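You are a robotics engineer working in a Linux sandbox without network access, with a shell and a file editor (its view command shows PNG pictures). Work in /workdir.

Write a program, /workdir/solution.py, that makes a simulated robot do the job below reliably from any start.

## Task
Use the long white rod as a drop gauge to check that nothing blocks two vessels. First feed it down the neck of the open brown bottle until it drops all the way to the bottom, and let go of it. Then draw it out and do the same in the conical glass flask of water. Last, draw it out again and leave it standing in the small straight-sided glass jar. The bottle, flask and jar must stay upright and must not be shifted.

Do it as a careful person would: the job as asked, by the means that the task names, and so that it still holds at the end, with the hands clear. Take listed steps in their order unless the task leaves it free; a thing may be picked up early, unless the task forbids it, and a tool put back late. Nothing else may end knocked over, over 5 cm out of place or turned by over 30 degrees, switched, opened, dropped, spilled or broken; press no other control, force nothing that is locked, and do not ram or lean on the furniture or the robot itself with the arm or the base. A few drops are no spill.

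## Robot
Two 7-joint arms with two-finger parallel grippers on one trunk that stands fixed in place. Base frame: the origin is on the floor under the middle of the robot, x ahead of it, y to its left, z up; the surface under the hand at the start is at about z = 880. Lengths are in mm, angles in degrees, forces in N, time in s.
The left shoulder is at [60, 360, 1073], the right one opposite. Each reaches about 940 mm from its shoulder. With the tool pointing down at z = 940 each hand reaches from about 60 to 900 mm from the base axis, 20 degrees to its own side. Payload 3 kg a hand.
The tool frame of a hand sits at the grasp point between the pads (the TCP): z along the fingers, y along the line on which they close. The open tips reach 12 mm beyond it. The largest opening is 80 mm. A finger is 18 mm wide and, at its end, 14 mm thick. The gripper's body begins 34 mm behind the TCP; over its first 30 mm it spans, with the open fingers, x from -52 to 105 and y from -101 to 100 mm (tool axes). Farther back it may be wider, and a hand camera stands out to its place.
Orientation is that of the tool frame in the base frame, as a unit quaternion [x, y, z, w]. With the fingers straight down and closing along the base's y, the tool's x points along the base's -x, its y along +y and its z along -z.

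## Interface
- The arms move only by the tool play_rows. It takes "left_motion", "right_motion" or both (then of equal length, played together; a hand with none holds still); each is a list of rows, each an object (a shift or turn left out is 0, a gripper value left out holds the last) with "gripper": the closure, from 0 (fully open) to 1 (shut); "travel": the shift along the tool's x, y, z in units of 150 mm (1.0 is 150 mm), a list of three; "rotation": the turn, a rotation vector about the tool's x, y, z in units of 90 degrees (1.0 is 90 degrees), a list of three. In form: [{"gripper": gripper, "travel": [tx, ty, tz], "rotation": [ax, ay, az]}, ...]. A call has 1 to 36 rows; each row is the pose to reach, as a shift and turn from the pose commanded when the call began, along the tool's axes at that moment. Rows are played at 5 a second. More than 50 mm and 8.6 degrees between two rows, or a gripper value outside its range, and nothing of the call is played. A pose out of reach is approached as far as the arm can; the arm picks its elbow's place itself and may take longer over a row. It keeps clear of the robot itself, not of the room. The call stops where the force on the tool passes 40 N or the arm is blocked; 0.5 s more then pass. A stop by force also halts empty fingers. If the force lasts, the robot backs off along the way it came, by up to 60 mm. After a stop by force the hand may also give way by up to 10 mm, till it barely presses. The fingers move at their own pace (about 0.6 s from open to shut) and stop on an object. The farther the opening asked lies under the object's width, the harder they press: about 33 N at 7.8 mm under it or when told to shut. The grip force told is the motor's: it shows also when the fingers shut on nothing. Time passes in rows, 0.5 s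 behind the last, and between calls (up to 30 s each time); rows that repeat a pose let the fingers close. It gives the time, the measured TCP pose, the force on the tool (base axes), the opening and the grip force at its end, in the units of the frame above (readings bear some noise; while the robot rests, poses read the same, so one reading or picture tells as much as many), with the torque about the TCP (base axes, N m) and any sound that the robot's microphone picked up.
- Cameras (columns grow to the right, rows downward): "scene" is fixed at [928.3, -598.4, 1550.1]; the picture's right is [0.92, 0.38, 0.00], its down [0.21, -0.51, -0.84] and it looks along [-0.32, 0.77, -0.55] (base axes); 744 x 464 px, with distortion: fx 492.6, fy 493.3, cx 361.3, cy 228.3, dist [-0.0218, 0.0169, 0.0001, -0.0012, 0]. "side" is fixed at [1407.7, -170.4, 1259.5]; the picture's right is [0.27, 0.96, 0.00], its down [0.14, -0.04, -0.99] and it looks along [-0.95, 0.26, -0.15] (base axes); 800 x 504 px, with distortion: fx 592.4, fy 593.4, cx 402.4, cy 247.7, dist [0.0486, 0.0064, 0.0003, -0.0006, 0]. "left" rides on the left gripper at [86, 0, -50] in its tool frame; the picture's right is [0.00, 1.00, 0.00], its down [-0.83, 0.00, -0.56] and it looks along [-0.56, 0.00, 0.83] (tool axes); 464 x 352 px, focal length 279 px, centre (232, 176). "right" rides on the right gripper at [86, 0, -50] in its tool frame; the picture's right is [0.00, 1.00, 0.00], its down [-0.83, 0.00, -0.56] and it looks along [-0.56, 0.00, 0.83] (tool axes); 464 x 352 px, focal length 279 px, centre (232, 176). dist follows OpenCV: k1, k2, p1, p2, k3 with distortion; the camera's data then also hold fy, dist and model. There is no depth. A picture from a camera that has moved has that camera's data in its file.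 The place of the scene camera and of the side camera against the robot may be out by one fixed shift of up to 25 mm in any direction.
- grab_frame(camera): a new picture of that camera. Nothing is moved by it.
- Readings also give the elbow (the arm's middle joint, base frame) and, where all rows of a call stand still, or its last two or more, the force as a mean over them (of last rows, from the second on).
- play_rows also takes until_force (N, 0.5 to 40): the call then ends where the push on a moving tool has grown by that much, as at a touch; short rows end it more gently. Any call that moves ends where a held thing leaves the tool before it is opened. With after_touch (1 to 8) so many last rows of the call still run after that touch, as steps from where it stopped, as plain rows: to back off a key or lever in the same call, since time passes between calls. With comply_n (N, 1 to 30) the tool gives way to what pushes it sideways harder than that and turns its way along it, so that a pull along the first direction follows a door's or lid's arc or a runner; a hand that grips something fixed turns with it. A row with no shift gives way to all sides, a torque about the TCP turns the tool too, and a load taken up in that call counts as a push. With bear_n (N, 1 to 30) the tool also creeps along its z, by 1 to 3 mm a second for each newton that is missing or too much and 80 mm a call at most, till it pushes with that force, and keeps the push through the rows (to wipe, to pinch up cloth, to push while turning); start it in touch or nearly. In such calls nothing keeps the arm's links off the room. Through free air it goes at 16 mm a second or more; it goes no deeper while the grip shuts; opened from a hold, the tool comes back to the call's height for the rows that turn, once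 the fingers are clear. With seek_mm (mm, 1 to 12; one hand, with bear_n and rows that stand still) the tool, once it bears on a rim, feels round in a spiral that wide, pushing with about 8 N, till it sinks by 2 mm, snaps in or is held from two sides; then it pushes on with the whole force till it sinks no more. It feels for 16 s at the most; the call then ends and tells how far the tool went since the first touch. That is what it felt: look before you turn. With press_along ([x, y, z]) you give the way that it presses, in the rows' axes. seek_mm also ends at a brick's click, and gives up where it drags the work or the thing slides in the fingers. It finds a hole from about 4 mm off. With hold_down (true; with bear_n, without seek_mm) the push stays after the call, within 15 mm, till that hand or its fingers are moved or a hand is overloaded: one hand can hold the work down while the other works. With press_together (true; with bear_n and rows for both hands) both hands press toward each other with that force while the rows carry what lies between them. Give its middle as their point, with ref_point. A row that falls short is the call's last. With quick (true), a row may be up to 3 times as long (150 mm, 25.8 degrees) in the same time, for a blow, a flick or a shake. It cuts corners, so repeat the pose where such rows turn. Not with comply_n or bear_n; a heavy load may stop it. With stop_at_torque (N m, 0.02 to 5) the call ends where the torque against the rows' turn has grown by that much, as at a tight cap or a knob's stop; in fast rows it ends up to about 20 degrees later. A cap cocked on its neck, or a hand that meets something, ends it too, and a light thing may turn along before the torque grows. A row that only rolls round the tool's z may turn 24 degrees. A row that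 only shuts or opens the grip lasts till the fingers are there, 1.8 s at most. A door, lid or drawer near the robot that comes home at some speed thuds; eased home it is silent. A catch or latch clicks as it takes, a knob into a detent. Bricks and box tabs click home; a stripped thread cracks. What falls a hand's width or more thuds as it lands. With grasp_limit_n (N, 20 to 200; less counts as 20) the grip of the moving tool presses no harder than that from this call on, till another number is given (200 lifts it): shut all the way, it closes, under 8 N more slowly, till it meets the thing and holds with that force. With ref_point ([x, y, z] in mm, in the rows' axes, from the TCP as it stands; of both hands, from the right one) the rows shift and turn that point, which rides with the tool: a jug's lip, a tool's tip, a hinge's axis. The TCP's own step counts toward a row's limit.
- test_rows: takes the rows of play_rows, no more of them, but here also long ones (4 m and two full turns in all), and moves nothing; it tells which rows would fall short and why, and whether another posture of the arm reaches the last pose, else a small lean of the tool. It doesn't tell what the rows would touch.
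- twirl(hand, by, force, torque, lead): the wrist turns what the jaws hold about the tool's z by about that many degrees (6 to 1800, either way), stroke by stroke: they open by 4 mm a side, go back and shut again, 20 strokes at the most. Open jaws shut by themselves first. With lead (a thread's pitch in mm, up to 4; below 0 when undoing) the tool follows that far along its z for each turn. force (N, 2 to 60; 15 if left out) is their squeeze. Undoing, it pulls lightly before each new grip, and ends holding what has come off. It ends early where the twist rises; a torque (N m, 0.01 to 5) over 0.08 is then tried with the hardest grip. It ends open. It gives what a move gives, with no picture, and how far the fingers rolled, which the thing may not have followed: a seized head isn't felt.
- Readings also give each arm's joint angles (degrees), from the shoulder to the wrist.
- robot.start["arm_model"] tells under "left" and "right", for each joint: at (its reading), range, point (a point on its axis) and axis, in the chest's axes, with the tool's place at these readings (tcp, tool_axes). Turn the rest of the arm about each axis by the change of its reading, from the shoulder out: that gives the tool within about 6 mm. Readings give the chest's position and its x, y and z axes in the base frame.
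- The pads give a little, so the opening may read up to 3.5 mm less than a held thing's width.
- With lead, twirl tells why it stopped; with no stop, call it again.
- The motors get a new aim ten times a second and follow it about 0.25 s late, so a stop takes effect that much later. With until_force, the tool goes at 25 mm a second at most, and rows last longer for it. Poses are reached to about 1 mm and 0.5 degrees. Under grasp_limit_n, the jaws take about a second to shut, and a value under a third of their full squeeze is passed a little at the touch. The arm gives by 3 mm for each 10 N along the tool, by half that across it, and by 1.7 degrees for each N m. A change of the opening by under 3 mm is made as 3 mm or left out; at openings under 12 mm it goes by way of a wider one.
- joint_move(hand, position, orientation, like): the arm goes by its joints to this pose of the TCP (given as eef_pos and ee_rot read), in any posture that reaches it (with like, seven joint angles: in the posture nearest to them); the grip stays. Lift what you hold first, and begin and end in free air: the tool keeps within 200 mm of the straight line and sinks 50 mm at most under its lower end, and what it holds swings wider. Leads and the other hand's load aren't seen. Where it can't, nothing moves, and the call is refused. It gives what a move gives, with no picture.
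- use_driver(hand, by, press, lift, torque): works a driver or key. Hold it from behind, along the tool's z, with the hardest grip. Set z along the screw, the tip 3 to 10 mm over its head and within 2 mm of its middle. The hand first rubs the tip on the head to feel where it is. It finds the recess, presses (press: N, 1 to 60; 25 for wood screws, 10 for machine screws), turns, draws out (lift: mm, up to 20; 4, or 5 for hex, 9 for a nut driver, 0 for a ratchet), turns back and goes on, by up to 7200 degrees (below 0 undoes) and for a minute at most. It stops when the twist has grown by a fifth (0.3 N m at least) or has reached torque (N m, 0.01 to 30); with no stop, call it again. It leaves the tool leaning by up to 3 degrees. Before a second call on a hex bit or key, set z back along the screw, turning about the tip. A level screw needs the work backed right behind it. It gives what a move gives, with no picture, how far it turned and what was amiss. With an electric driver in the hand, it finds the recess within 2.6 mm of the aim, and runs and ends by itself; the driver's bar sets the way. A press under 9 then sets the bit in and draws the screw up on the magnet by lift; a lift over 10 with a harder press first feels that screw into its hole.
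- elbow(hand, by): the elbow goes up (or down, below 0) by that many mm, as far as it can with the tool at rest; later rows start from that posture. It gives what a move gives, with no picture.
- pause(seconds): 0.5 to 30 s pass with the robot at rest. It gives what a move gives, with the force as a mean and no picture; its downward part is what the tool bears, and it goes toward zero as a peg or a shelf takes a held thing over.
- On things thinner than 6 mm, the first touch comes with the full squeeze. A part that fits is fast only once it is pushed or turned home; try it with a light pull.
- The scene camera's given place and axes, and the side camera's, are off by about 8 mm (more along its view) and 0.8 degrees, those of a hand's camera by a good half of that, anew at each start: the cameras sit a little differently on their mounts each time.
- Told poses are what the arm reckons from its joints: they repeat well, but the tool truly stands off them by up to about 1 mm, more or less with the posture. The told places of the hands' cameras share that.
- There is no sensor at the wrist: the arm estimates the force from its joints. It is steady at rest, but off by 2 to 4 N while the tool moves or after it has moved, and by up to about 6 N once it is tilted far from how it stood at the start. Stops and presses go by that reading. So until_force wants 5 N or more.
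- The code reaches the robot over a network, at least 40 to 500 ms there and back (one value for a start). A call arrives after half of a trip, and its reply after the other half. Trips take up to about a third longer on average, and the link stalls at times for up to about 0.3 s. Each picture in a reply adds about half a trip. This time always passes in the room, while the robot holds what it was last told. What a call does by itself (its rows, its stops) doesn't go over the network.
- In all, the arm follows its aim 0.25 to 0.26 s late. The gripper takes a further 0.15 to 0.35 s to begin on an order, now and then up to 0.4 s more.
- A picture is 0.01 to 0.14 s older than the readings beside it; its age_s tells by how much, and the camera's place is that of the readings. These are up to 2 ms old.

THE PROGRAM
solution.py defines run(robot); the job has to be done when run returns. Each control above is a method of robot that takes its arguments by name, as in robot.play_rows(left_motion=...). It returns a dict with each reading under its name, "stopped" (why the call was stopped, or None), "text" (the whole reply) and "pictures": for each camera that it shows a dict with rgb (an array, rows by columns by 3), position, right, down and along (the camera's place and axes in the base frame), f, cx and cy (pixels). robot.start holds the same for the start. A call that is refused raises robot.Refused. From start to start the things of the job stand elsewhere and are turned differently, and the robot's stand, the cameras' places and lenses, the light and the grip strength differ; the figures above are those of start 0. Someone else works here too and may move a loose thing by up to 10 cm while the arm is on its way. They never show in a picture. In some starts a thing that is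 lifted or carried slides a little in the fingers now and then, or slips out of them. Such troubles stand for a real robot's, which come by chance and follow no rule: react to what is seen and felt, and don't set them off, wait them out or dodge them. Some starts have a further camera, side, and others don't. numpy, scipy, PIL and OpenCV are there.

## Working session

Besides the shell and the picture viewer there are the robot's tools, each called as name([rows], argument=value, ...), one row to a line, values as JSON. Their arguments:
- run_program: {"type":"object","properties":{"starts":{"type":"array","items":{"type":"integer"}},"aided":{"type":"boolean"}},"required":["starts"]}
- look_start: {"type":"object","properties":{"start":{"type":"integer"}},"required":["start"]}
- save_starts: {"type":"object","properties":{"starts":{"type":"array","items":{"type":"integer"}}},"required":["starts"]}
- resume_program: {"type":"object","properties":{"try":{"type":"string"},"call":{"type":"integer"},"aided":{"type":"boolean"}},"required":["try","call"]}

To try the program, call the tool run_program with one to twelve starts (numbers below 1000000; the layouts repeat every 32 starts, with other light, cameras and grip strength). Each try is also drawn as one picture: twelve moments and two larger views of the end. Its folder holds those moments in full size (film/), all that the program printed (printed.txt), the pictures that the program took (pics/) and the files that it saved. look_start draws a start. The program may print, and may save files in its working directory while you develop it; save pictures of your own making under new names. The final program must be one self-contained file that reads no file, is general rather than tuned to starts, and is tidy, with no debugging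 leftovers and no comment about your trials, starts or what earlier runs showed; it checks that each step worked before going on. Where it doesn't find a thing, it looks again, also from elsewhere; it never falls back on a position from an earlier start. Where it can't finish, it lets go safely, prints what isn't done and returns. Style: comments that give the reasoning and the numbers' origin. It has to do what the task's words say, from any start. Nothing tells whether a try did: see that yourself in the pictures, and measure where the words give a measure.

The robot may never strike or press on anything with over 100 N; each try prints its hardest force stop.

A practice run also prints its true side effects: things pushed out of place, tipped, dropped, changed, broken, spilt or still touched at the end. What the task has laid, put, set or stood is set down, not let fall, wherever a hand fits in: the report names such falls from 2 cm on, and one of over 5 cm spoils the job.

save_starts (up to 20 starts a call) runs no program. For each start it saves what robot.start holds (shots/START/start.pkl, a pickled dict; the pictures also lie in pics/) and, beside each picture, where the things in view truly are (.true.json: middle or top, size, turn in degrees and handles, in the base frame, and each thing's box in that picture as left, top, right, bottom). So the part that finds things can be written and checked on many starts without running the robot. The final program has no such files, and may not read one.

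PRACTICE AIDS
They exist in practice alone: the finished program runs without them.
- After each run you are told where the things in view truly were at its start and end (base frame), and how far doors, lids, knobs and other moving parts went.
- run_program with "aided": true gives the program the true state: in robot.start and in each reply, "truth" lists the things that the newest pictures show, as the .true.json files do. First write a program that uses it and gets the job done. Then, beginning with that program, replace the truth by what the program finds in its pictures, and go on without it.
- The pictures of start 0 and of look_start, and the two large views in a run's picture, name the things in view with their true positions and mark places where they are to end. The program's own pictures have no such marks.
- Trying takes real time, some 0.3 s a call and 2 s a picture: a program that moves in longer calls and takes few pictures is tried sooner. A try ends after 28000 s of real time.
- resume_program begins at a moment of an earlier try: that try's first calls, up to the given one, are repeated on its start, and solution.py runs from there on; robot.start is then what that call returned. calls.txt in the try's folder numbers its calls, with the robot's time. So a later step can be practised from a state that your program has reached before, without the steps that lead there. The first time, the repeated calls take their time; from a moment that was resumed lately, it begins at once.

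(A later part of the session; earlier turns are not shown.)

```bash
cd /workdir/dev && ls && wc -l p*.py && cat p1_base.py p2_sight.py
```

```text
__pycache__
a.py
build.sh
dev_tail.py
fake.py
final.py
lib.py
old
p1_base.py
p2_sight.py
p3_motion.py
p4_look.py
p4_stub.py
p5_job.py
rec.py
stats.py
tr.sh
  250 p1_base.py
  384 p2_sight.py
  236 p3_motion.py
  185 p4_look.py
  109 p4_stub.py
  363 p5_job.py
 1527 total
"""Gauge a bottle and a flask with a rod, then leave the rod standing in a jar.

The vessels are light and the arms feel nothing under some 5 N, so the rod has to pass the
necks untouched: all aiming is done by sight, and force only tells of the bottom.

 1. Both hand cameras survey the bench and are calibrated on the way.
 2. One hand pinches the rod off the bench and passes it to the other, which takes it by its
    end and at a slant. A hand pointing straight down cannot reach far at that height; a
    slanted one can, and its body still stays above the other vessels.
 3. Over each vessel the free hand's camera checks where the rod's tip and the mouth really
    are. The rod is fed down until it is felt to stand, let go, and looked at.

Lengths are in mm and angles in degrees, in the base frame unless a comment says otherwise.
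"""
import itertools

import cv2
import numpy as np
from scipy.optimize import least_squares
from scipy.spatial.transform import Rotation

X, Y, Z = np.eye(3)

# The bench's height, from the robot's description, and that of the tallest vessel on it.
BENCH = 880.0
TALLEST = 145.0
# The rod's size, as listed for the thing.
ROD_LENGTH = 200.0
ROD_RADIUS = 4.0
# Standing in the flask the rod sticks out by 58 mm. A grip 28 mm under its top leaves the
# finger tips 15 mm over the rim, and as much rod behind the pads in case it slides.
GRIP_BELOW_TOP = 28.0
# The rod can slide, unfelt, until its top is at the pads' edge, 10 mm past the TCP.
SLIDE = GRIP_BELOW_TOP + 10.0
# Height of the tip over a rim before it goes in and after it is out: clear even if it has slid.
HOVER = SLIDE + 10.0
# Angles between rod and fingers to choose from: small ones keep the wrist high, large ones
# reach far.
SLANTS = (30.0, 40.0, 50.0, 60.0)
# From the robot's description: the widest opening, and how far the tips pass the TCP.
WIDE_OPEN = 80.0
FINGER_TIP = 12.0
# Opening round the rod: 14 mm of room a side.
AJAR = 36.0
# How far a hand stands back from the rod before it takes it and after it has let go.
BACK_OFF = 50.0
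# The arm's force estimate wanders by up to 6 N, so a touch has to be more than that.
TOUCH = 7.0


class Trouble(Exception):
    """A step did not work out; the job looks at the rod again and goes on from there."""


# ------------------------------------------------------------------------------ geometry

def norm(v):
    return np.linalg.norm(v, axis=-1)


def unit(v):
    return v / np.maximum(norm(v), 1e-9)[..., None]


def dot(a, b):
    return (a * b).sum(-1)


def turned(rot, v):
    return (rot @ v[..., None])[..., 0]


def heading(azimuth, elevation=0.0):
    a, e = np.broadcast_arrays(np.radians(azimuth), np.radians(elevation))
    return np.stack([np.cos(a) * np.cos(e), np.sin(a) * np.cos(e), np.sin(e)], -1)


def azimuth_of(v):
    return np.degrees(np.arctan2(v[..., 1], v[..., 0]))


def frame(z, y):
    """Axes, as columns, with z along `z` and y as near to `y` as it can be."""
    x = unit(np.cross(y, z))
    z = np.broadcast_to(unit(z), x.shape)
    return np.stack([x, np.cross(z, x), z], -1)


def grid(*values):
    """All combinations of the given values, one flat array for each."""
    return [a.ravel() for a in np.meshgrid(*values, indexing="ij")]


def disc(radius, pitch):
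    """Level offsets on a square grid within a circle."""
    x, y = grid(*[np.arange(-(radius // pitch), radius // pitch + 1) * pitch] * 2)
    return np.stack([x, y, 0 * x], 1)[np.hypot(x, y) <= radius]


def axis_of(rod):
    return unit(rod[..., 1, :] - rod[..., 0, :])


def along(rod, distance):
    """Points of a rod, given as its (top, tip) ends, at distances from its top."""
    return rod[..., :1, :] + axis_of(rod)[..., None, :] * np.asarray(distance, float)[:, None]


def slanted_grip(slant):
    """The rod's ends in the tool frame when it is held by its top, tip to the camera's side."""
    axis = np.array([np.sin(np.radians(slant)), 0.0, np.cos(np.radians(slant))])
    return np.outer([-GRIP_BELOW_TOP, ROD_LENGTH - GRIP_BELOW_TOP], axis)


def hold_pose(held, tip, axis, jaw):
    """Tool pose that puts a held rod's tip at `tip` and the rod along `axis`, with the jaws
    closing along `jaw`."""
    rot = frame(axis, jaw) @ frame(axis_of(held), Y).T
    return tip - rot @ held[1], rot


# ---------------------------------------------------------------------------- the arms

class Arm:
    """Kinematics and bulk of one arm, with its latest readings. Works on batches of postures."""

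    def __init__(self, name, start):
        self.name = name
        model = start["arm_model"][name]
        chest, axes = np.array(start["chest position"]), np.array(start["chest axes"]).T
        self.zero = np.array(model["at"])
        self.low, self.high = np.array(model["range"]).T
        self.points = np.array(model["point"]) @ axes.T + chest
        self.axes = unit(np.array(model["axis"]) @ axes.T)
        self.cross = np.cross(np.eye(3), self.axes[:, None])
        self.tcp = axes @ model["tcp"] + chest
        self.tool_axes = Rotation.from_matrix(axes @ np.array(model["tool_axes"]).T).as_matrix()
        self.shoulder = self.points[0]
        self.outward = np.sign(self.shoulder[1])
        self._build_balls()
        self.read(start)
        camera = start["pictures"][name]
        self.camera_at = (camera["position"] - self.pos) @ self.rot
        self.camera_axes = self.rot.T @ np.stack([camera[k] for k in ("right", "down", "along")], 1)
        self.camera_error = np.zeros(6)  # true shift and turn from the told place, in its own axes

    def read(self, reply):
        self.q = np.array(reply[self.name + "_joint angles"])
        self.pos = np.array(reply[self.name + "_eef_pos"])
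        self.rot = Rotation.from_quat(reply[self.name + "_ee_rot"]).as_matrix()
        self.opening = reply[self.name + "_opening"]

    def _build_balls(self):
        """Cover the arm with balls: the hand after the robot's description, the links after
        their look in the cameras, taken as wide on both sides as on the wider one."""
        shoulder, _, upper, elbow, wrist = self.points[:5]
        fore = self.axes[4] * np.sign(self.axes[4] @ (wrist - elbow))
        balls = [(1, shoulder + f * (upper - shoulder), 70) for f in (0.35, 0.7, 1.0)]
        balls += [(2, elbow + s * self.axes[3], 65) for s in (-55, 55)]
        balls += [(4, wrist - d * fore, 62) for d in (380, 300, 225)]
        balls += [(4, wrist - d * fore + s * self.axes[5], r)
                  for d, r in ((150, 50), (75, 52), (0, 62)) for s in (-58, 58)]
        self.links_end = len(balls)
        hand = [(0, 0, z, 50) for z in (-250, -207, -165, -125)]
        hand += [(10, y, -120, 34) for y in (-68, 68)]
        hand += [(0, y, z, 27) for y in range(-78, 79, 26) for z in (-58, -85)]
        hand += [(-36, 0, -58, 27), (55, 0, -82, 18), (92, 0, -60, 26)]
        balls += [(6, self.tcp + self.tool_axes @ b[:3], b[3]) for b in hand]
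        self.ball_link, self.ball_at, self.ball_radius = (np.array(c) for c in zip(*balls))

    def links(self, q):
        """Turn and shift of every link from the model's posture."""
        angle = np.radians(q - self.zero)[..., None, None]
        step = np.eye(3) + np.sin(angle) * self.cross + (1 - np.cos(angle)) * (self.cross @ self.cross)
        rots, shifts = [step[:, 0]], [self.points[0] - step[:, 0] @ self.points[0]]
        for i in range(1, 7):
            shifts.append(shifts[-1] + turned(rots[-1], self.points[i] - step[:, i] @ self.points[i]))
            rots.append(rots[-1] @ step[:, i])
        return np.stack(rots, 1), np.stack(shifts, 1)

    def tool(self, q):
        rots, shifts = self.links(q)
        return rots[:, 6] @ self.tcp + shifts[:, 6], rots[:, 6] @ self.tool_axes

    def balls(self, q, opening, held=None):
        """Centres and radii for arm and hand, then four for the fingers, then the held rod's."""
        rots, shifts = self.links(q)
        body = turned(rots[:, self.ball_link], self.ball_at) + shifts[:, self.ball_link]
        extra = [(0, s * (opening / 2 + y), z, r) for s in (-1, 1) for y, z, r in ((7, 1, 11), (13, -20, 13))]
        if held is not None:
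            extra += [(*p, 7) for p in along(held, np.linspace(3, ROD_LENGTH - 3, 14))]
        extra = np.array(extra)
        extra_at = self.tcp + extra[:, :3] @ self.tool_axes.T
        rest = turned(rots[:, 6:], extra_at) + shifts[:, 6:]
        return np.concatenate([body, rest], 1), np.concatenate([self.ball_radius, extra[:, 3]])

    def solve(self, pos, rot, q, rounds):
        """Damped least squares from the postures q. A radian weighs as much as 300 mm."""
        q = np.array(q, float)
        miss = np.full(len(q), np.inf)
        live = np.arange(len(q))
        for _ in range(rounds):
            rots, shifts = self.links(q[live])
            tcp = rots[:, 6] @ self.tcp + shifts[:, 6]
            twist = rot[live] @ (rots[:, 6] @ self.tool_axes).transpose(0, 2, 1)
            error = np.hstack([pos[live] - tcp, 300 * Rotation.from_matrix(twist).as_rotvec()])
            miss[live] = norm(error)
            axes, points = turned(rots, self.axes), turned(rots, self.points) + shifts
            jac_t = np.concatenate([np.cross(axes, tcp[:, None] - points), 300 * axes], 2)
            gram = jac_t.transpose(0, 2, 1) @ jac_t + (20 + miss[live])[:, None, None] * np.eye(6)
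            step = np.degrees(jac_t @ np.linalg.solve(gram, error[..., None]))[..., 0]
            step /= np.maximum(1, np.abs(step).max(1, keepdims=True) / 20)
            q[live] = np.clip(q[live] + step, self.low + 4, self.high - 4)
            live = live[miss[live] > 0.1]
            if not len(live):
                break
        return q, miss < 0.5

    def follow(self, pos, rot, first=None):
        """Postures along each of N paths of K tool poses, and what each path costs (inf if it
        is out of reach). Without `first` the start posture is free: the best of several."""
        count = len(pos)
        if first is None:
            # Elbow up, arm turned toward the wrist's place, wrist in each of its usual ways.
            wrists = ((0, 60, 0), (-70, 50, 60), (70, 50, -60), (0, 60, -150))
            first = np.tile([(0, -10, 0, 100, *w) for w in wrists], (count, 1)).astype(float)
            pos, rot = np.repeat(pos, len(wrists), 0), np.repeat(rot, len(wrists), 0)
            wrist = pos[:, 0] - 207 * rot[:, 0, :, 2]
            first[:, 0] = azimuth_of(wrist - self.shoulder) * self.axes[0, 2]
        q, cost = np.zeros(pos.shape[:2] + (7,)), np.zeros(len(pos))
        live, last = np.arange(len(pos)), np.broadcast_to(first, (len(pos), 7))
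        for k in range(pos.shape[1]):
            last, reached = self.solve(pos[live, k], rot[live, k], last, 25 if k else 40)
            q[live, k] = last
            cost[live] = np.maximum(cost[live], np.where(reached, self.strain(last), np.inf))
            keep = np.isfinite(cost[live])
            live, last = live[keep], last[keep]
            if not len(live):
                break
        best = cost.reshape(count, -1).argmin(1) + np.arange(count) * (len(pos) // count)
        return q[best], cost[best]

    def strain(self, q):
        """0 for an easy posture, above 1 near a joint's end. The arm is at full stretch with
        the elbow at 27 degrees, and folds the camera onto the forearm past 140 at the wrist."""
        spare = np.minimum(q - self.low, self.high - q)
        cost = (np.maximum(0, 1 - spare / 20) ** 2).sum(1) * 4
        cost += 3 * np.maximum(0, (62 - q[:, 3]) / 25) ** 2
        cost += (q[:, 2] / 90) ** 2 + 0.5 * (q[:, 4] / 120) ** 2 + 0.3 * (q[:, 6] / 150) ** 2
        return np.where((q[:, 3] < 35) | (q[:, 5] > 140), np.inf, cost)


# ------------------------------------------------------------------------------ pictures

class Shot:
    """One picture of a hand camera, and the geometry that goes with it."""

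    def __init__(self, arm, picture, other):
        self.arm, self.pos, self.rot, self.opening = arm, arm.pos, arm.rot, arm.opening
        self.told_eye = np.array(picture["position"])
        self.told_axes = np.stack([picture[k] for k in ("right", "down", "along")], 1)
        # Array indices count from a pixel's middle, the camera's data from its corner.
        self.focal, self.centre = picture["f"], np.array([picture["cx"], picture["cy"]]) - 0.5
        grey = picture["rgb"].mean(2).astype(np.float32)
        # A blurred edge lies half way between its sides in linear light (gamma 2.2).
        self.light = cv2.GaussianBlur((grey / 255) ** 2.2, (0, 0), 0.7)
        self.grey = cv2.GaussianBlur(grey, (0, 0), 0.7)
        self.fields = {}
        # Depth beyond which the other arm or the hand's own fingers hide the view.
        self.view_depth = np.full(grey.shape, 1e4, np.float32)
        (centres,), radii = other.balls(other.q[None], other.opening)
        pixels, depths = self.project(centres)
        for i in np.argsort(-depths):
            if depths[i] > radii[i] + 10:
                size = self.focal * radii[i] * norm(centres[i] - self.eye) / depths[i] ** 2
                cv2.circle(self.view_depth, pixels[i].astype(int).tolist(), int(size), float(depths[i]), -1)
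        for side in (-1, 1):
            corners = np.array([(x, side * (arm.opening / 2 + y), z) for x in (-12, 12)
                                for y, z in ((-4, 16), (16, 16), (-4, -14), (10, -36), (42, -36))])
            pixels = self.project(arm.pos + corners @ arm.rot.T)[0].astype(np.int32)
            cv2.fillConvexPoly(self.view_depth, cv2.convexHull(pixels), 0)

    @property
    def eye(self):
        return self.told_eye + self.told_axes @ self.arm.camera_error[:3]

    def project(self, points):
        """Pixels and depths of points."""
        axes = self.told_axes @ Rotation.from_rotvec(self.arm.camera_error[3:], degrees=True).as_matrix()
        local = (points - self.eye) @ axes
        return self.centre + self.focal * local[..., :2] / np.maximum(local[..., 2:], 1), local[..., 2]

    @staticmethod
    def sample(image, pixels):
        """Values of an image at pixels of any batch shape; 0 outside it."""
        flat = pixels.reshape(-1, 2).astype(np.float32)
        # OpenCV wants its maps no longer than 32767 a side.
        rows = np.resize(flat, (len(flat) // 1024 + 1, 1024, 2))
        values = cv2.remap(image, rows, None, cv2.INTER_LINEAR)
        return values.reshape(-1, *image.shape[2:])[:len(flat)].reshape(pixels.shape[:-1] + image.shape[2:])

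    def sees(self, pixels, depths):
        return (depths > 20) & (depths < self.sample(self.view_depth, pixels))

    def shows(self, points):
        return self.sees(*self.project(points))

    def trust(self, points):
< truncated lines 334-403 >
...alf the arc that shows
        self.height = self.profile[-1, 0]
        self.bore = bore    # inner radius of the mouth
        self.neck = neck    # height of the middle of the narrow part
        self.floor = floor  # height of the inner bottom
        self.clear = clear  # whether it can be seen through
        self.foot = None    # middle of the underside, as far as it is known
        self.sure = False   # whether close looks have borne that out

    def at(self, height):
        return self.foot + np.multiply.outer(height, Z)

    def marks(self, spacing, rings):
        """Points of the outline, each as height, radius, slope, side and angle. Those with
        side -1 or 1 lie where the view grazes the wall, the others on rings."""
        marks = []
        for (z0, r0), (z1, r1) in zip(self.profile, self.profile[1:]):
            count = int((z1 - z0) / spacing)
            marks += [(z0 + f * (z1 - z0), r0 + f * (r1 - r0), (r1 - r0) / (z1 - z0), side, 0)
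                      for f in (np.arange(count) + 0.5) / max(count, 1) for side in (-1, 1)]
        for z, radius, arc in rings:
            count = int(2 * np.radians(arc) * radius / spacing)
            marks += [(z, radius, 0, 0, np.radians(arc) * ((2 * i + 1) / count - 1)) for i in range(count)]
        return np.array(marks)

    @staticmethod
    def outline(marks, feet, eye):
        """Places and tangents of the marks as seen from `eye`, for vessels standing on `feet`."""
        z, radius, slope, side, angle = marks.T
        view = (eye - feet)[..., None, :]
        graze = np.clip((radius + slope * (view[..., 2] - z)) / np.maximum(norm(view[..., :2]), 1), -1, 1)
        outward = heading(azimuth_of(view) + np.degrees(angle + side * np.arccos(graze)))
        points = feet[..., None, :] + radius[:, None] * outward + z[:, None] * Z
        return points, np.where(side[:, None] == 0, outward[..., [1, 0, 2]] * (-1, 1, 0), slope[:, None] * outward + Z)

    def silhouette(self, eye):
        """The marks whose lines of sight pass the vessel without entering it."""
        marks = self.marks(4, [(z, radius, 180) for z, radius in self.profile])
        points = self.outline(marks, self.foot, eye)[0]
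        levels = np.arange(self.height + 1)
        rays = eye + ((self.foot[2] + levels - eye[2]) / (points[:, 2:] - eye[2]))[..., None] * (points - eye)[:, None]
        return marks[(np.interp(levels, *self.profile.T) - norm((rays - self.foot)[..., :2])).max(1) < 0.12]

    def likeness(self, shots, feet, pitch):
        """How well the pictures show this vessel on each of `feet`. Each wall and each ring is
        a part, and the worst part makes half of the score: clutter seldom has them all."""
        marks = self.marks(max(6, 2.8 * pitch), self.rings)
        keys = np.where(marks[:, 3] == 0, marks[:, 0] + 2, marks[:, 3])
        parts = keys[:, None] == np.unique(keys)
        parts = parts / parts.sum(0)
        total, weight = np.zeros((2, len(feet), parts.shape[1]))
        for shot in shots:
            shown = np.flatnonzero(shot.shows(feet + self.height / 2 * Z))
            if len(shown):
                match, seen = shot.edges(*self.outline(marks, feet[shown], shot.eye), pitch)
                total[shown] += shot.trust(feet[shown])[:, None] * (match @ parts)
                weight[shown] += shot.trust(feet[shown])[:, None] * (seen @ parts)
        # The added weight holds down places that are barely in view.
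        score = total / (weight + 0.15 * len(shots))
        return (score.mean(1) + score.min(1)) / 2

    def darkness(self, shots, feet):
        """How much darker it is 12 mm inside the walls than 12 mm outside. That finds the brown
        bottle even before the cameras are calibrated."""
        heights, sides = grid(np.linspace(20, self.height - 11, 4), (-1, 1))
        radii = np.interp(heights, *self.profile.T)
        total, weight = np.zeros((2, len(feet)))
        for shot in shots:
            shown = np.flatnonzero(shot.shows(feet + self.height / 2 * Z))
            across = unit(np.cross(Z, feet[shown] - shot.eye))[:, None] * sides[:, None]
            inner, outer = (shot.project(feet[shown, None] + heights[:, None] * Z + (radii[:, None] + d) * across)
                            for d in (-12, 12))
            seen = shot.sees(*inner) & shot.sees(*outer)
            level = np.log(cv2.GaussianBlur(shot.grey, (0, 0), 1.3) + 10)
            total[shown] += (seen * np.tanh(shot.sample(level, outer[0]) - shot.sample(level, inner[0]))).mean(1)
            weight[shown] += seen.mean(1)
        return total / (weight + 1)


def make_vessels():
    """Overall sizes are the things' listed ones; the rest is measured on their outlines. The
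    rings are the near side of the foot, the rim, and in the flask the water's surface."""
    return (Vessel("bottle", [(0, 32), (4, 35), (88, 35), (116, 18.6), (136, 18.6)],
                   [(1, 33, 75), (136, 18.3, 180)], bore=15.5, neck=126, floor=5, clear=False),
            Vessel("flask", [(0, 40), (4, 42), (108, 16.5), (145, 16.5)],
                   [(3, 41.5, 75), (93, 19, 180), (144, 18.3, 180)], bore=14.5, neck=126, floor=4),
            Vessel("jar", [(0, 32), (4, 33), (110, 33)],
                   [(4, 32.4, 80), (111, 32, 180)], bore=30, neck=110, floor=8))


def calibrate(arms, bottle, shots):
    """Fit the cameras' mounting errors and the bottle's place to two dark things of known
    shape: the bottle, seen from many sides, and each hand's own finger pads."""
    # The errors' spreads are those that the robot's description gives for a hand camera.
    spread = np.array([3, 3, 6, 0.35, 0.35, 0.35] * 2 + [20, 20, 2])
    guess, unknowns = bottle.foot, np.zeros(len(spread))
    # Point, tangent and inner point on the end and the outer side of the open pads (tool frame).
    pads = np.array([((8.5, side * (WIDE_OPEN / 2 + y), z), tangent, (8.5, side * (WIDE_OPEN / 2 + 5), 2))
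                     for side in (-1, 1) for f in np.linspace(0, 1, 6)
                     for y, z, tangent in ((2 + 5 * f, 10, Y), (9.6, 11 * f - 4, Z))])

    def adopt(values):
        for arm, error in zip(arms, values[:12].reshape(2, 6)):
            arm.camera_error = error
        bottle.foot = guess + values[12:]

    def misfit(values, sightings, reach):
        adopt(values)
        terms = [values / spread]
        for shot, points, on_bottle, pixels, normals in sightings:
            # Glare eats a third of a pixel into a dark outline.
            miss = dot(shot.project(points + on_bottle * bottle.foot)[0] - pixels, normals) - 0.35
            # Far misses count less, and one outline as much as a tenth of a pixel's error.
            terms.append(np.arcsinh(4 * miss / reach) * reach / 4 * 10 / np.sqrt(len(miss)))
        return np.concatenate(terms)

    for reach in (10, 6, 3, 2):
        adopt(unknowns)
        sightings = []
        for shot in shots:
            if shot.shows(bottle.at(bottle.height / 2)):
                marks = bottle.silhouette(shot.eye)
                points, tangents = bottle.outline(marks, bottle.foot, shot.eye)
                pixels, normals, found = shot.dark_outline(shot.light, points, tangents, bottle.at(marks[:, 0]), reach)
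                found &= shot.shows(points)
                if found.sum() > 15:
                    sightings.append((shot, points[found] - bottle.foot, 1, pixels[found], normals[found]))
        for arm in arms:
            own = [shot for shot in shots if shot.arm is arm and shot.opening > WIDE_OPEN - 1]
            if own:
                # In the median of the pictures the fingers stay and the room fades.
                shot, light = own[0], np.median([shot.light for shot in own], 0)
                points, tangents, inside = np.moveaxis(pads @ shot.rot.T, 1, 0)
                points, inside = points + shot.pos, inside + shot.pos
                pixels, normals, found = shot.dark_outline(light, points, tangents, inside, 2.5 * reach)
                if found.any():
                    sightings.append((shot, points[found], 0, pixels[found], normals[found]))
        unknowns = least_squares(misfit, unknowns, x_scale=spread, max_nfev=15, args=(sightings, reach)).x
    adopt(unknowns)


# ------------------------------------------------------------------- the rod in pictures

def bar(shots, rods, distances, pitch):
    """How well the pictures show two parallel edges a rod's width apart at points along the
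    rods, and how many of the pictures see each point. The weaker edge counts most."""
    points, axes = along(rods, distances), axis_of(rods)[..., None, :]
    total = count = 0
    for shot in shots:
        across = ROD_RADIUS * unit(np.cross(axes, points - shot.eye))
        (a, sees_a), (b, sees_b) = (shot.edges(points + side * across, axes, pitch) for side in (-1, 1))
        total = total + (sees_a & sees_b) * ((a + b) / 2 + np.minimum(a, b)) / 2
        count = count + (sees_a & sees_b)
    return total, count


def rod_score(shots, rods, span, pitch):
    """Mean of `bar` over a span of the rod; under half of it in view counts as half."""
    total, count = bar(shots, rods, np.arange(span[0] + 2, span[1], 4), pitch)
    return total.sum(-1) / np.maximum(count.sum(-1), count.shape[-1] / 2)


def sweep(shots, rod, direction, span, reach, pitch):
    """Move the two ends of a span of the rod along `direction`, each by up to its `reach`, to
    where the pictures show it best. A move of 10 mm has to gain 0.02."""
    first, last = grid(*[np.arange(-(r // pitch), r // pitch + 1) * pitch for r in reach])
    lines = along(rod, span) + np.stack([first, last], 1)[..., None] * direction
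    rods = along(lines, (-span[0], ROD_LENGTH - span[0]))
    scores = rod_score(shots, rods, span, pitch) - 0.001 * (np.abs(first) + np.abs(last))
    return along(summit(rods, scores), (0, ROD_LENGTH))


def slide(shots, rod, reach):
    """Move the rod along itself to cover most of what looks like it, and least of the rest."""
    distances = np.arange(-reach, ROD_LENGTH + reach + 1)
    total, count = bar(shots, rod, distances, 0.7)
    if not count.any():
        return rod
    gain = total - 0.5 * np.median(total[count > 0] / count[count > 0]) * count
    shifts = np.arange(-reach, reach + 1)
    covered = np.convolve(gain, np.ones(int(ROD_LENGTH) + 1), "valid")
    return rod + shifts[(covered - 0.02 * np.abs(shifts)).argmax()] * axis_of(rod)


def lying_rods(shots, centre, half):
    """The likeliest places of the lying rod in a square of the bench. The pictures' edges are
    laid onto the bench, where only what lies on it agrees from all sides, and matched with a
    line of the rod's length that has nothing beside it or beyond its ends."""
    steps = np.arange(-half, half, 3.0)
    x, y = grid(steps, steps)
    places = centre + np.stack([x, y, 0 * x + ROD_RADIUS], 1)
    field, weight = np.zeros((len(places), 2)), np.zeros(len(places))
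    for shot in shots:
        shown = np.flatnonzero(shot.shows(places))
        if len(shown):
            trust = shot.trust(places[shown])
            field[shown] += (trust * [shot.edges(places[shown], way, 3)[0] for way in (X, X + Y)]).T
            weight[shown] += trust
    field = (field / (weight[:, None] + 0.1 * len(shots))).reshape(len(steps), len(steps), 2)
    u, v = np.meshgrid(*[np.arange(-132, 133, 3.0)] * 2, indexing="ij")
    scores, ways = np.full(len(places), -1.0), np.zeros((len(places), 3))
    for angle in np.arange(0, 180, 3):
        way = heading(angle)
        beyond, aside = np.abs(u * way[0] + v * way[1]) - ROD_LENGTH / 2, np.abs(v * way[0] - u * way[1])
        line = np.clip((ROD_RADIUS + 1.5 - aside) / 3, 0, 1)
        parts = line * (beyond < 0), line * (beyond > 6) * (beyond < 30), (beyond < 0) * (aside > 13) * (aside < 19)
        kernel = sum(share * part / part.sum() for share, part in zip((1, -0.8, -0.8), parts))
        match = np.maximum(0, field @ heading(2 * angle)[:2]).astype(np.float32)
        score = cv2.filter2D(match, -1, kernel.astype(np.float32)).ravel()
        ways[score > scores] = way
        scores = np.maximum(scores, score)
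    return [places[i] + np.outer((-0.5, 0.5), ROD_LENGTH * ways[i]) for i in leaders(places, scores, 0.25)]


def fit_lying(shots, rod):
    """The lying rod near `rod`, and how clearly the pictures show it."""
    whole = (0, ROD_LENGTH)
    for reach, pitch in ((12, 1.5), (3, 0.5)):
        rod = sweep(shots, rod, np.cross(Z, axis_of(rod)), whole, (reach, reach), pitch)
        rod = slide(shots, rod, 2 * reach)
    return rod, rod_score(shots, rod, whole, 0.5)


def fit_standing(shots, vessel, expected=None):
    """The rod standing in a vessel, and how clearly the worst of the pictures shows it. Every
    way in which it can stand there is tried, with a slight liking for the expected one."""
    showing = (0, ROD_LENGTH if vessel.clear else ROD_LENGTH - vessel.height + vessel.floor - 4)
    mouths = vessel.at(vessel.height) + disc(vessel.bore - 2, 3)
    tips = vessel.at(vessel.floor) + disc(vessel.profile[0, 1] - ROD_RADIUS, 6)
    rods = along(np.array(list(itertools.product(tips, mouths))), (ROD_LENGTH, 0))
    scores = rod_score(shots, rods, showing, 2)
    if expected is not None:
        scores -= 0.001 * norm(rods - expected).sum(1)
    rod = rods[scores.argmax()]
    for reach, pitch in ((5, 1.0), (2, 0.5)):
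        for shot in shots:
            rod = sweep(shots, rod, unit(np.cross(axis_of(rod), rod[0] - shot.eye)), showing, (reach, reach), pitch)
    rod += axis_of(rod) * (vessel.at(vessel.floor) - rod[1])[2] / axis_of(rod)[2]
    return rod, min(rod_score([shot], rod, showing, 0.5) for shot in shots)


def fit_held(side, own, held, span):
    """The held rod's ends in the tool frame, and how clearly its `span` shows from the side.
    The pads keep it in their plane, where it may have swung to any angle and moved across
    their 18 mm; the holding hand's own picture tells how far it is out of that plane."""
    below_top = -held[0] @ axis_of(held)
    swing, offset = grid(np.arange(-100, 100.1, 0.5), np.arange(-9, 9.1, 1.5))
    axes = Rotation.from_rotvec(np.outer(swing, Y), degrees=True).apply(unit(axis_of(held) * (1, 0, 1)))
    pivots = along(held, [below_top]) * (1, 0, 1) + offset[:, None] * np.cross(Y, axes)
    rods = own.pos + (pivots[:, None] + axes[:, None] * [[-below_top], [ROD_LENGTH - below_top]]) @ own.rot.T
    # Small changes are likelier than large ones, and its weight swings it down, not up.
    rise = np.degrees(np.arcsin(axis_of(rods)[:, 2]) - np.arcsin(np.clip(axis_of(held) @ own.rot[2], -1, 1)))
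    doubt = 0.002 * np.abs(swing) + 0.012 * np.abs(offset) + (rise > 15)
    rod = rods[(rod_score([side], rods, span, 1.5) - doubt).argmax()]
    rod = sweep([own], rod, own.rot[:, 1], (below_top, span[1]), (1.5, 6), 0.5)
    rod = sweep([side], rod, np.cross(own.rot[:, 1], axis_of(rod)), span, (1.5, 2), 0.5)
    return (rod - own.pos) @ own.rot, rod_score([side], rod, span, 0.5)
```

```bash
cd /workdir/dev && cat p3_motion.py p4_look.py
```

```text
# ------------------------------------------------------------------ moving without touching

class Cell:
    """The two arms, what is known to stand round them, and moves that keep clear of it."""

    def __init__(self, robot):
        self.robot = robot
        self.arms = [Arm(name, robot.start) for name in ("left", "right")]
        self.vessels = make_vessels()
        self.holder = None   # the arm that has the rod
        self.held = None     # then the rod's (top, tip) in that arm's tool frame
        self.resting = None  # else its (top, tip) in the base frame, if known
        self.lost_at = None  # else where it was last
        self.setbacks = 0
        self.random = np.random.default_rng(0)

    def other(self, arm):
        return self.arms[arm is self.arms[0]]

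    def free_arms(self):
        return [arm for arm in self.arms if arm is not self.holder]

    def placed(self):
        return [vessel for vessel in self.vessels if vessel.foot is not None]

    def call(self, control, **arguments):
        reply = getattr(self.robot, control)(**arguments)
        for arm in self.arms:
            if arm.name + "_eef_pos" in reply:
                arm.read(reply)
        return reply

    def carried(self):
        """The held rod's ends in the base frame."""
        return self.holder.pos + self.held @ self.holder.rot.T

    def rod_missing(self):
        return self.holder is None and self.resting is None

    def lose_rod(self, why):
        """Give up the rod's place as known, and return the trouble to raise."""
        self.lost_at = (self.carried() if self.holder else self.resting).mean(0)
        self.holder = self.resting = None
        return Trouble(why)

    def body(self, arm, q=None, with_rod=True):
        held = self.held if with_rod and arm is self.holder else None
        return arm.balls(arm.q[None] if q is None else q, arm.opening, held)

    def vessel_gap(self, centres, radii):
        """Least gap of each set of balls to the vessels, taken as stacks of discs that are as
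        wide as the vessel is at their lower faces."""
        gap = np.full(len(centres), np.inf)
        for vessel in self.placed():
            levels = np.linspace(4, vessel.height, 8)
            widths = np.interp(levels[:-1], *vessel.profile.T) + 2
            offset = centres - vessel.foot
            aside = np.maximum(0, norm(offset[..., :2])[..., None] - widths)
            above = np.maximum(0, offset[..., 2:] - levels[1:])
            gap = np.minimum(gap, (np.hypot(aside, above).min(2) - radii).min(1))
        return gap

    def sag_gap(self, arm, q, held):
        """Least gap to the vessels of a rod that has slid to its very end in the fingers, as it
        points or swung down half or all of the way. No reading would tell of that."""
        pos, rot = arm.tool(q)
        rays = unit((rot @ axis_of(held))[:, None] - np.outer((0, 1, 20), Z))
        points = pos[:, None, None] + rays[:, :, None] * np.linspace(60, ROD_LENGTH + 3, 7)[:, None]
        return self.vessel_gap(points.reshape(len(q), -1, 3), 7)

    def gap(self, arm, q, opening=None, rod=True, partner=True):
        """Least gap of each posture to all that is known. `rod` and `partner` tell whether the
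        rod and the other arm, as they are now, count."""
        held = self.held if rod and arm is self.holder else None
        centres, radii = arm.balls(q, arm.opening if opening is None else opening, held)
        over_bench = centres[..., 2] - radii - BENCH
        # The links stay 100 mm up, over such clutter as boxes. The fingers may reach the bench,
        # but not while a vessel may stand anywhere.
        over_bench[:, :arm.links_end] -= 100
        if all(vessel.sure for vessel in self.vessels):
            over_bench[:, len(arm.ball_radius):] = np.inf
        else:
            over_bench[:, arm.links_end:] -= TALLEST
        # The mast between the shoulders, with its head, is 70 mm in radius.
        gaps = [over_bench.min(1), self.vessel_gap(centres, radii), (norm(centres[..., :2]) - radii).min(1) - 70]
        if partner:
            gaps.append(ball_gap(centres, radii, *self.body(self.other(arm), None, rod)) - 10)
        if held is not None:
            gaps.append(self.sag_gap(arm, q, held))
        if rod and self.resting is not None:
            gaps.append(ball_gap(centres, radii, along(self.resting, np.linspace(3, ROD_LENGTH - 3, 14))[None], 7))
        if self.rod_missing():
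            # It may stand in any of the vessels, leaning to any side.
            gaps += [ball_gap(centres, radii, v.at(ROD_LENGTH - 30)[None, None], 2.5 * v.bore) for v in self.placed()]
        return np.min(gaps, 0)

    def rate(self, arm, pos, rot, first=None, least=5.0, **what):
        """Postures and costs of N paths of tool poses; a path with gaps under `least` is out."""
        q, cost = arm.follow(pos, rot, first)
        live = np.flatnonzero(np.isfinite(cost))
        if len(live):
            gap = self.gap(arm, q[live].reshape(-1, 7), **what).reshape(len(live), -1).min(1)
            cost[live] += np.where(gap < least, np.inf, 3 * np.maximum(0, 1 - (gap - least) / 25) ** 2)
        return q, cost

    # ---- far moves, by the joints

    def leg_gap(self, arm, start, end):
        """How far straight joint moves stay inside their margin: 25 mm, less next to their
        ends, which may well be close to something."""
        share = np.linspace(0, 1, 2 + int(min(40, np.abs(end - start).max() / 3)))
        q = start[:, None] + share[:, None] * (end - start)[:, None]
        gap = self.gap(arm, q.reshape(-1, 7)).reshape(q.shape[:2])
        tcp = arm.tool(q.reshape(-1, 7))[0].reshape(q.shape[:2] + (3,))
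        margin = np.minimum(25, np.minimum(gap[:, :1] + 0.15 * norm(tcp - tcp[:, :1]),
                                           gap[:, -1:] + 0.15 * norm(tcp - tcp[:, -1:])) - 3)
        return (gap - margin).min(1)

    def route(self, arm, goal):
        """Postures to pass on the way to `goal`: none if the straight way is clear, else one
        or two of many drawn near it, higher up or closer in. None if there is no way."""
        if self.leg_gap(arm, arm.q[None], goal[None])[0] >= 0:
            return [goal]
        share = self.random.choice([0.0, 0.5, 1.0], 60)[:, None]
        near = arm.q + share * (goal - arm.q)
        pos, rot = arm.tool(near)
        pos = pos + self.random.uniform((-90, -90, 10), (90, 90, 200), pos.shape)
        pos -= self.random.uniform(0, 0.3, (len(pos), 1)) * (pos - arm.shoulder) * (1, 1, 0)
        via, reached = arm.solve(pos, rot, near, 20)
        via = np.vstack([via[reached], self.rest_postures(arm)])
        via = via[self.gap(arm, via) > 25]
        if not len(via):
            return None
        start, end = np.broadcast_to(arm.q, via.shape), np.broadcast_to(goal, via.shape)
        out, back = via[self.leg_gap(arm, start, via) >= 0], via[self.leg_gap(arm, via, end) >= 0]
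        pairs = sorted(itertools.product(out, back), key=lambda p: norm(np.diff([arm.q, *p, goal], axis=0)).sum()
                       + 30 * (p[0] != p[1]).any())
        for a, b in pairs[:40]:
            if (a == b).all():
                return [a, goal]
            if self.leg_gap(arm, a[None], b[None])[0] >= 0:
                return [a, b, goal]
        return None

    def travel(self, arm, goal):
        """Bring the arm to a posture. False if there is no clear way or the robot declines."""
        route = self.route(arm, goal)
        if route is None:
            return False
        for end in route:
            for q in self.short_legs(arm, arm.q, end):
                pos, rot = arm.tool(q[None])
                try:
                    reply = self.call("joint_move", hand=arm.name, position=pos[0].tolist(), like=q.tolist(),
                                      orientation=Rotation.from_matrix(rot[0]).as_quat().tolist())
                except self.robot.Refused:
                    return False
                self.check(arm, reply)
        return True

    def short_legs(self, arm, start, end):
        """Halve a joint move until it keeps well within what joint_move allows (200 mm off the
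        straight line, 50 mm under its lower end), so that it goes the way that was checked."""
        share = np.linspace(0, 1, 9)[:, None]
        tcp = arm.tool(start + share * (end - start))[0]
        off_line = norm(tcp - tcp[0] - share * (tcp[-1] - tcp[0])).max()
        if off_line < 120 and tcp[:, 2].min() > min(tcp[0, 2], tcp[-1, 2]) - 30:
            return [end]
        middle = (start + end) / 2
        return self.short_legs(arm, start, middle) + self.short_legs(arm, middle, end)

    def travel_best(self, arm, q, cost):
        """Go to the start of the cheapest path that can be reached, and tell which it is. After
        setbacks chance has a say, so that the same thing is not tried over and over."""
        for index in np.argsort(cost + self.random.uniform(0, min(self.setbacks, 4), len(cost)))[:6]:
            if np.isfinite(cost[index]) and self.travel(arm, q[index, 0]):
                return index
        raise Trouble(f"the {arm.name} arm finds no clear way")

    def rest_postures(self, arm):
        """Drawn in and up with the hand pointing forward and down, turned more or less outward."""
        turn = arm.outward * arm.axes[0, 2] * np.array([20.0, 45.0, -5.0])
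        return np.array([(t, -45, 0, 125, 0, 80, 0) for t in turn])

    def park(self, arm):
        for q in self.rest_postures(arm):
            if np.abs(arm.q - q).max() < 5 or (self.gap(arm, q[None])[0] > 25 and self.travel(arm, q)):
                return
        raise Trouble(f"the {arm.name} arm cannot get out of the way")

    # ---- near moves, in straight lines

    def check(self, arm, reply):
        """Raise if a move was cut short or has lost the rod."""
        if arm is self.holder and arm.opening < ROD_RADIUS:
            raise self.lose_rod("the rod slipped out of the fingers")
        if reply["stopped"]:
            raise Trouble(f"the {arm.name} arm was stopped: {reply['stopped']}")

    def glide(self, arm, pos, rot, speed, touch=False):
        """Move the tool through poses at `speed` mm/s. With `touch` the move ends at a contact,
        and tells whether there was one."""
        pos = np.vstack([arm.pos, np.reshape(pos, (-1, 3))])
        rot = Rotation.from_matrix(np.vstack([arm.rot[None], np.reshape(rot, (-1, 3, 3))]))
        poses = []
        for k in range(1, len(pos)):
            turn = (rot[k - 1].inv() * rot[k]).as_rotvec()
            # Five rows a second; a turn counts by the way that the rod's far end goes.
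            steps = int(np.ceil(max(norm(pos[k] - pos[k - 1]), ROD_LENGTH * norm(turn), 0.01) * 5 / speed))
            poses += [(pos[k - 1] + s * (pos[k] - pos[k - 1]), rot[k - 1] * Rotation.from_rotvec(s * turn))
                      for s in np.arange(1, steps + 1) / steps]
        for first in range(0, len(poses), 36):
            back = Rotation.from_matrix(arm.rot).inv()
            rows = [{"travel": (back.apply(p - arm.pos) / 150).tolist(),
                     "rotation": ((back * r).as_rotvec(degrees=True) / 90).tolist()}
                    for p, r in poses[first:first + 36]]
            reply = self.call("play_rows", **{arm.name + "_motion": rows}, **({"until_force": TOUCH} if touch else {}))
            if touch and reply["stopped"] and not (arm is self.holder and arm.opening < ROD_RADIUS):
                return True
            self.check(arm, reply)
        return False

    def shift(self, arm, offset, speed, touch=False):
        return self.glide(arm, arm.pos + offset, arm.rot, speed, touch)

    def jaws(self, arm, opening):
        """Open or shut; the repeated rows give the fingers their second to get there."""
        self.call("play_rows", **{arm.name + "_motion": [{"gripper": 1 - opening / WIDE_OPEN}] * 5})


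def ball_gap(centres, radii, others, other_radii):
    """Least gap between two sets of balls, for each posture."""
    square = dot(centres, centres)[:, :, None] + dot(others, others)[:, None] - 2 * centres @ others.transpose(0, 2, 1)
    return (np.sqrt(np.maximum(square, 0)) - radii[:, None] - other_radii).min((1, 2))


# ------------------------------------------------------------------ finding and checking

class Lookout(Cell):
    """Finding things with the hands' cameras, and checking that they are still there."""

    # Radius and azimuths of the spots that each hand looks at in a round of the survey.
    ROUNDS = ((750, (48, 20, -8)), (900, (62, 34, 6)), (500, (60, 25, -15)))
    # Least scores of real things in close pictures. Those of bare bench and of clutter stay
    # well under them, those of the things lie at about twice as much.
    VESSEL_SEEN = 0.16
    ROD_SEEN = 0.3

    def __init__(self, robot):
        super().__init__(robot)
        self.calibrated = False

    def snap(self, arm):
        return Shot(arm, self.call("grab_frame", camera=arm.name)["pictures"][arm.name], self.other(arm))

    def look(self, arms, points, distance, wish, busy=None):
        """Bring one of the arms to a free view of the points, and take a picture. `wish` gives
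        the cost of looking along an azimuth and down by an elevation. `busy` holds postures
        that the other arm is going to pass through."""
        target = (points.min(0) + points.max(0)) / 2
        azimuth, elevation, far, roll = grid(np.arange(0, 360, 15.0), (22.0, 34, 46, 60, 75),
                                             (1.0, 1.25, 1.6, 2.1, 2.8), (0.0, -50, 50))
        sight, right = heading(azimuth, -elevation), heading(azimuth + 90)
        eye = target - (distance * far)[:, None] * sight
        axes = frame(sight, turned(np.stack([np.cross(sight, right), right], -1), heading(roll)[:, :2]))

        def hidden(centres, radii):
            rays, balls = points - eye[:, None], centres - eye[:, None]
            reach = rays @ balls.transpose(0, 2, 1)
            share = np.clip(reach / dot(rays, rays)[..., None], 0, 1)
            square = dot(balls, balls)[:, None] - 2 * share * reach + share ** 2 * dot(rays, rays)[..., None]
            return (square < radii ** 2).any(2).mean(1)

        view_cost = wish(azimuth, elevation) + 2.5 * (far - 1) + np.abs(roll) / 150
        for vessel in self.placed():
            if norm((vessel.foot - target)[:2]) > 50:
                view_cost += (3 if vessel.clear else 6) * hidden(vessel.at(np.array([35.0, 70, 110])), 45)
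        plans = []
        for arm in arms:
            rot = axes @ arm.camera_axes.T
            pos = eye - rot @ arm.camera_at
            centres, radii = self.body(self.other(arm), busy, with_rod=False)
            cost = view_cost + 8 * hidden(centres[:, :-4].reshape(-1, 3), np.tile(radii[:-4], len(centres)))
            # The fingers stay over the vessels, and the wrist within the arm's length.
            cost[(pos[:, 2] < BENCH + TALLEST + 40) | (norm(pos - 207 * rot[:, :, 2] - arm.shoulder) > 800)] = np.inf
            few = np.argsort(cost)[:250]
            q, strain = self.rate(arm, pos[few, None], rot[few, None], least=25, opening=WIDE_OPEN)
            room = ball_gap(*arm.balls(q[:, 0], WIDE_OPEN), centres.reshape(1, -1, 3), np.tile(radii, len(centres)))
            plans.append((np.where(room > 25, cost[few] + strain + norm(q[:, 0] - arm.q) / 200, np.inf), q, arm))
        cost, q, arm = min(plans, key=lambda plan: plan[0].min())
        self.travel_best(arm, q, cost)
        if arm.opening < WIDE_OPEN - 5:
            self.jaws(arm, WIDE_OPEN)
        return self.snap(arm)

    def look_twice(self, points, distance):
        """Two pictures from well above, so that the bench is the background, and from two sides."""
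        first = self.look(self.free_arms(), points, distance, lambda az, el: ((el - 48) / 15) ** 2)
        before = azimuth_of(points.mean(0) - first.eye)
        return [first, self.look(self.free_arms(), points, distance,
                                 lambda az, el: ((el - 48) / 15) ** 2 + 6 * heading(az - before)[:, 0] ** 2)]

    def watch(self, arm, vessel, path):
        """Put the other hand's camera beside a hand that is about to work over a vessel. The rod
        can only turn in the plane of the pads, so the view should be square to that."""
        jaw = arm.rot[:, 1]
        return self.look([self.other(arm)], vessel.at(np.array([0, 0.5, 1, 1.4, 2]) * vessel.height), 360,
                         lambda az, el: 6 * (1 - (heading(az) @ jaw) ** 2) + ((el - 36) / 14) ** 2, path)

    # ---- checks

    def recheck(self, vessel, shot):
        """Make sure that the vessel stands where it did, to within 5 pixels. The little that it
        seems off to the side is taken over: the rod, seen in the same picture, is off alike."""
        feet = vessel.foot + disc(20, 1)
        scores = vessel.likeness([shot], feet, 0.7)
        foot = summit(feet, scores)
        if scores.max() < self.VESSEL_SEEN or norm(shot.project(foot)[0] - shot.project(vessel.foot)[0]) > 5:
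            vessel.sure = False
            raise Trouble(f"the {vessel.name} is not seen in its place")
        across = unit(np.cross(Z, foot - shot.eye))
        vessel.foot = vessel.foot + across * ((foot - vessel.foot) @ across)

    def see_held(self, side, length=ROD_LENGTH):
        """Measure the rod in the fingers, on so much of its length, and tell whether it was seen."""
        held, score = fit_held(side, self.snap(self.holder), self.held, (0, length))
        if score > self.ROD_SEEN:
            self.held = held
        return score > self.ROD_SEEN

    def see_standing(self, vessel, shots):
        """Measure the rod in a vessel, and tell whether it was seen there."""
        rod, score = fit_standing(shots, vessel, self.resting)
        if score > self.ROD_SEEN:
            self.resting = rod
        return score > self.ROD_SEEN

    # ---- searches

    def apart(self, vessel, feet):
        """Which of the places are not taken by another vessel."""
        return np.all([(other is vessel) | (norm(feet - other.foot) > 60) for other in self.placed()], 0)

    def locate(self, vessel):
        """Look closely for a vessel, as far round its place as anyone may have moved it. Returns
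        the pictures that settled it; if there are none, its place is unknown."""
        for _ in range(2):
            shots, guess = self.look_twice(vessel.at(np.array([0, 0.5, 1]) * vessel.height), 320), vessel.foot
            feet = guess + disc(130, 2)
            feet = feet[self.apart(vessel, feet)]
            feet = np.vstack([feet[i] + disc(5, 0.5) for i in leaders(feet, vessel.likeness(shots, feet, 2), -1, 12)])
            scores = vessel.likeness(shots, feet, 0.5)
            if scores.max() < self.VESSEL_SEEN:
                break
            vessel.foot = summit(feet, scores)
            if norm(vessel.foot - guess) < 30:
                vessel.sure = True
                return shots
        vessel.foot, vessel.sure = None, False
        return []

    def find_vessel(self, vessel, shots):
        """Search the survey's pictures for a vessel, and look closely at the likeliest places."""
        pitch = 5 if vessel.clear else 8
        feet = disc(1150, pitch) + BENCH * Z
        feet = feet[(feet[:, 0] > 100) & self.apart(vessel, feet)]
        scores, least = (vessel.likeness(shots, feet, pitch), 0.05) if vessel.clear else (vessel.darkness(shots, feet), 0.35)
        for best in leaders(feet, scores, least):
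            vessel.foot = feet[best]
            if not self.calibrated:
                calibrate(self.arms, vessel, shots)
            close = self.locate(vessel)
            if close:
                if not self.calibrated:
                    calibrate(self.arms, vessel, shots + close)
                self.calibrated = True
                return

    def find_rod(self, shots, centre, half):
        """Search pictures for the lying rod and look closely; failing that, look into the vessels."""
        for guess in lying_rods(shots, centre, half):
            close = self.look_twice(along(guess, (0, 100, 200)), 330)
            for rod in lying_rods(close, guess.mean(0) - ROD_RADIUS * Z, 240)[:1]:
                rod, score = fit_lying(close, rod)
                # Lying, it has no clutter behind it and shows more clearly.
                if score > 1.5 * self.ROD_SEEN:
                    self.resting = rod
                    return
        for vessel in sorted(self.placed(), key=lambda v: norm(v.foot - centre)):
            close = self.locate(vessel)
            if close and self.see_standing(vessel, close):
                return

    def missing(self):
        return [v.name for v in self.vessels if not v.sure] + ["rod"] * self.rod_missing()

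    def find_missing(self):
        """Look for whatever is not known: first where it was, then all over the bench."""
        for vessel in self.placed():
            if not vessel.sure:
                self.locate(vessel)
        if self.rod_missing() and self.lost_at is not None:
            centre = self.lost_at * (1, 1, 0) + BENCH * Z
            self.find_rod(self.look_twice(centre + disc(150, 150), 500), centre, 360)
        shots = []
        for radius, azimuths in self.ROUNDS:
            if not self.missing():
                return
            for azimuth, arm in itertools.product(azimuths, self.free_arms()):
                spot = radius * heading(arm.outward * azimuth) + BENCH * Z
                shots.append(self.look([arm], spot + disc(200, 200), 560, lambda az, el: ((el - 55) / 15) ** 2))
            # The bottle comes first: the faint glass can only be matched with calibrated cameras.
            for vessel in self.vessels:
                if not vessel.sure and (self.calibrated or not vessel.clear):
                    self.find_vessel(vessel, shots)
            if self.rod_missing() and self.calibrated:
                self.find_rod(shots, 300 * X + BENCH * Z, 950)
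        if self.missing():
            raise Trouble("not found: " + ", ".join(self.missing()))
```

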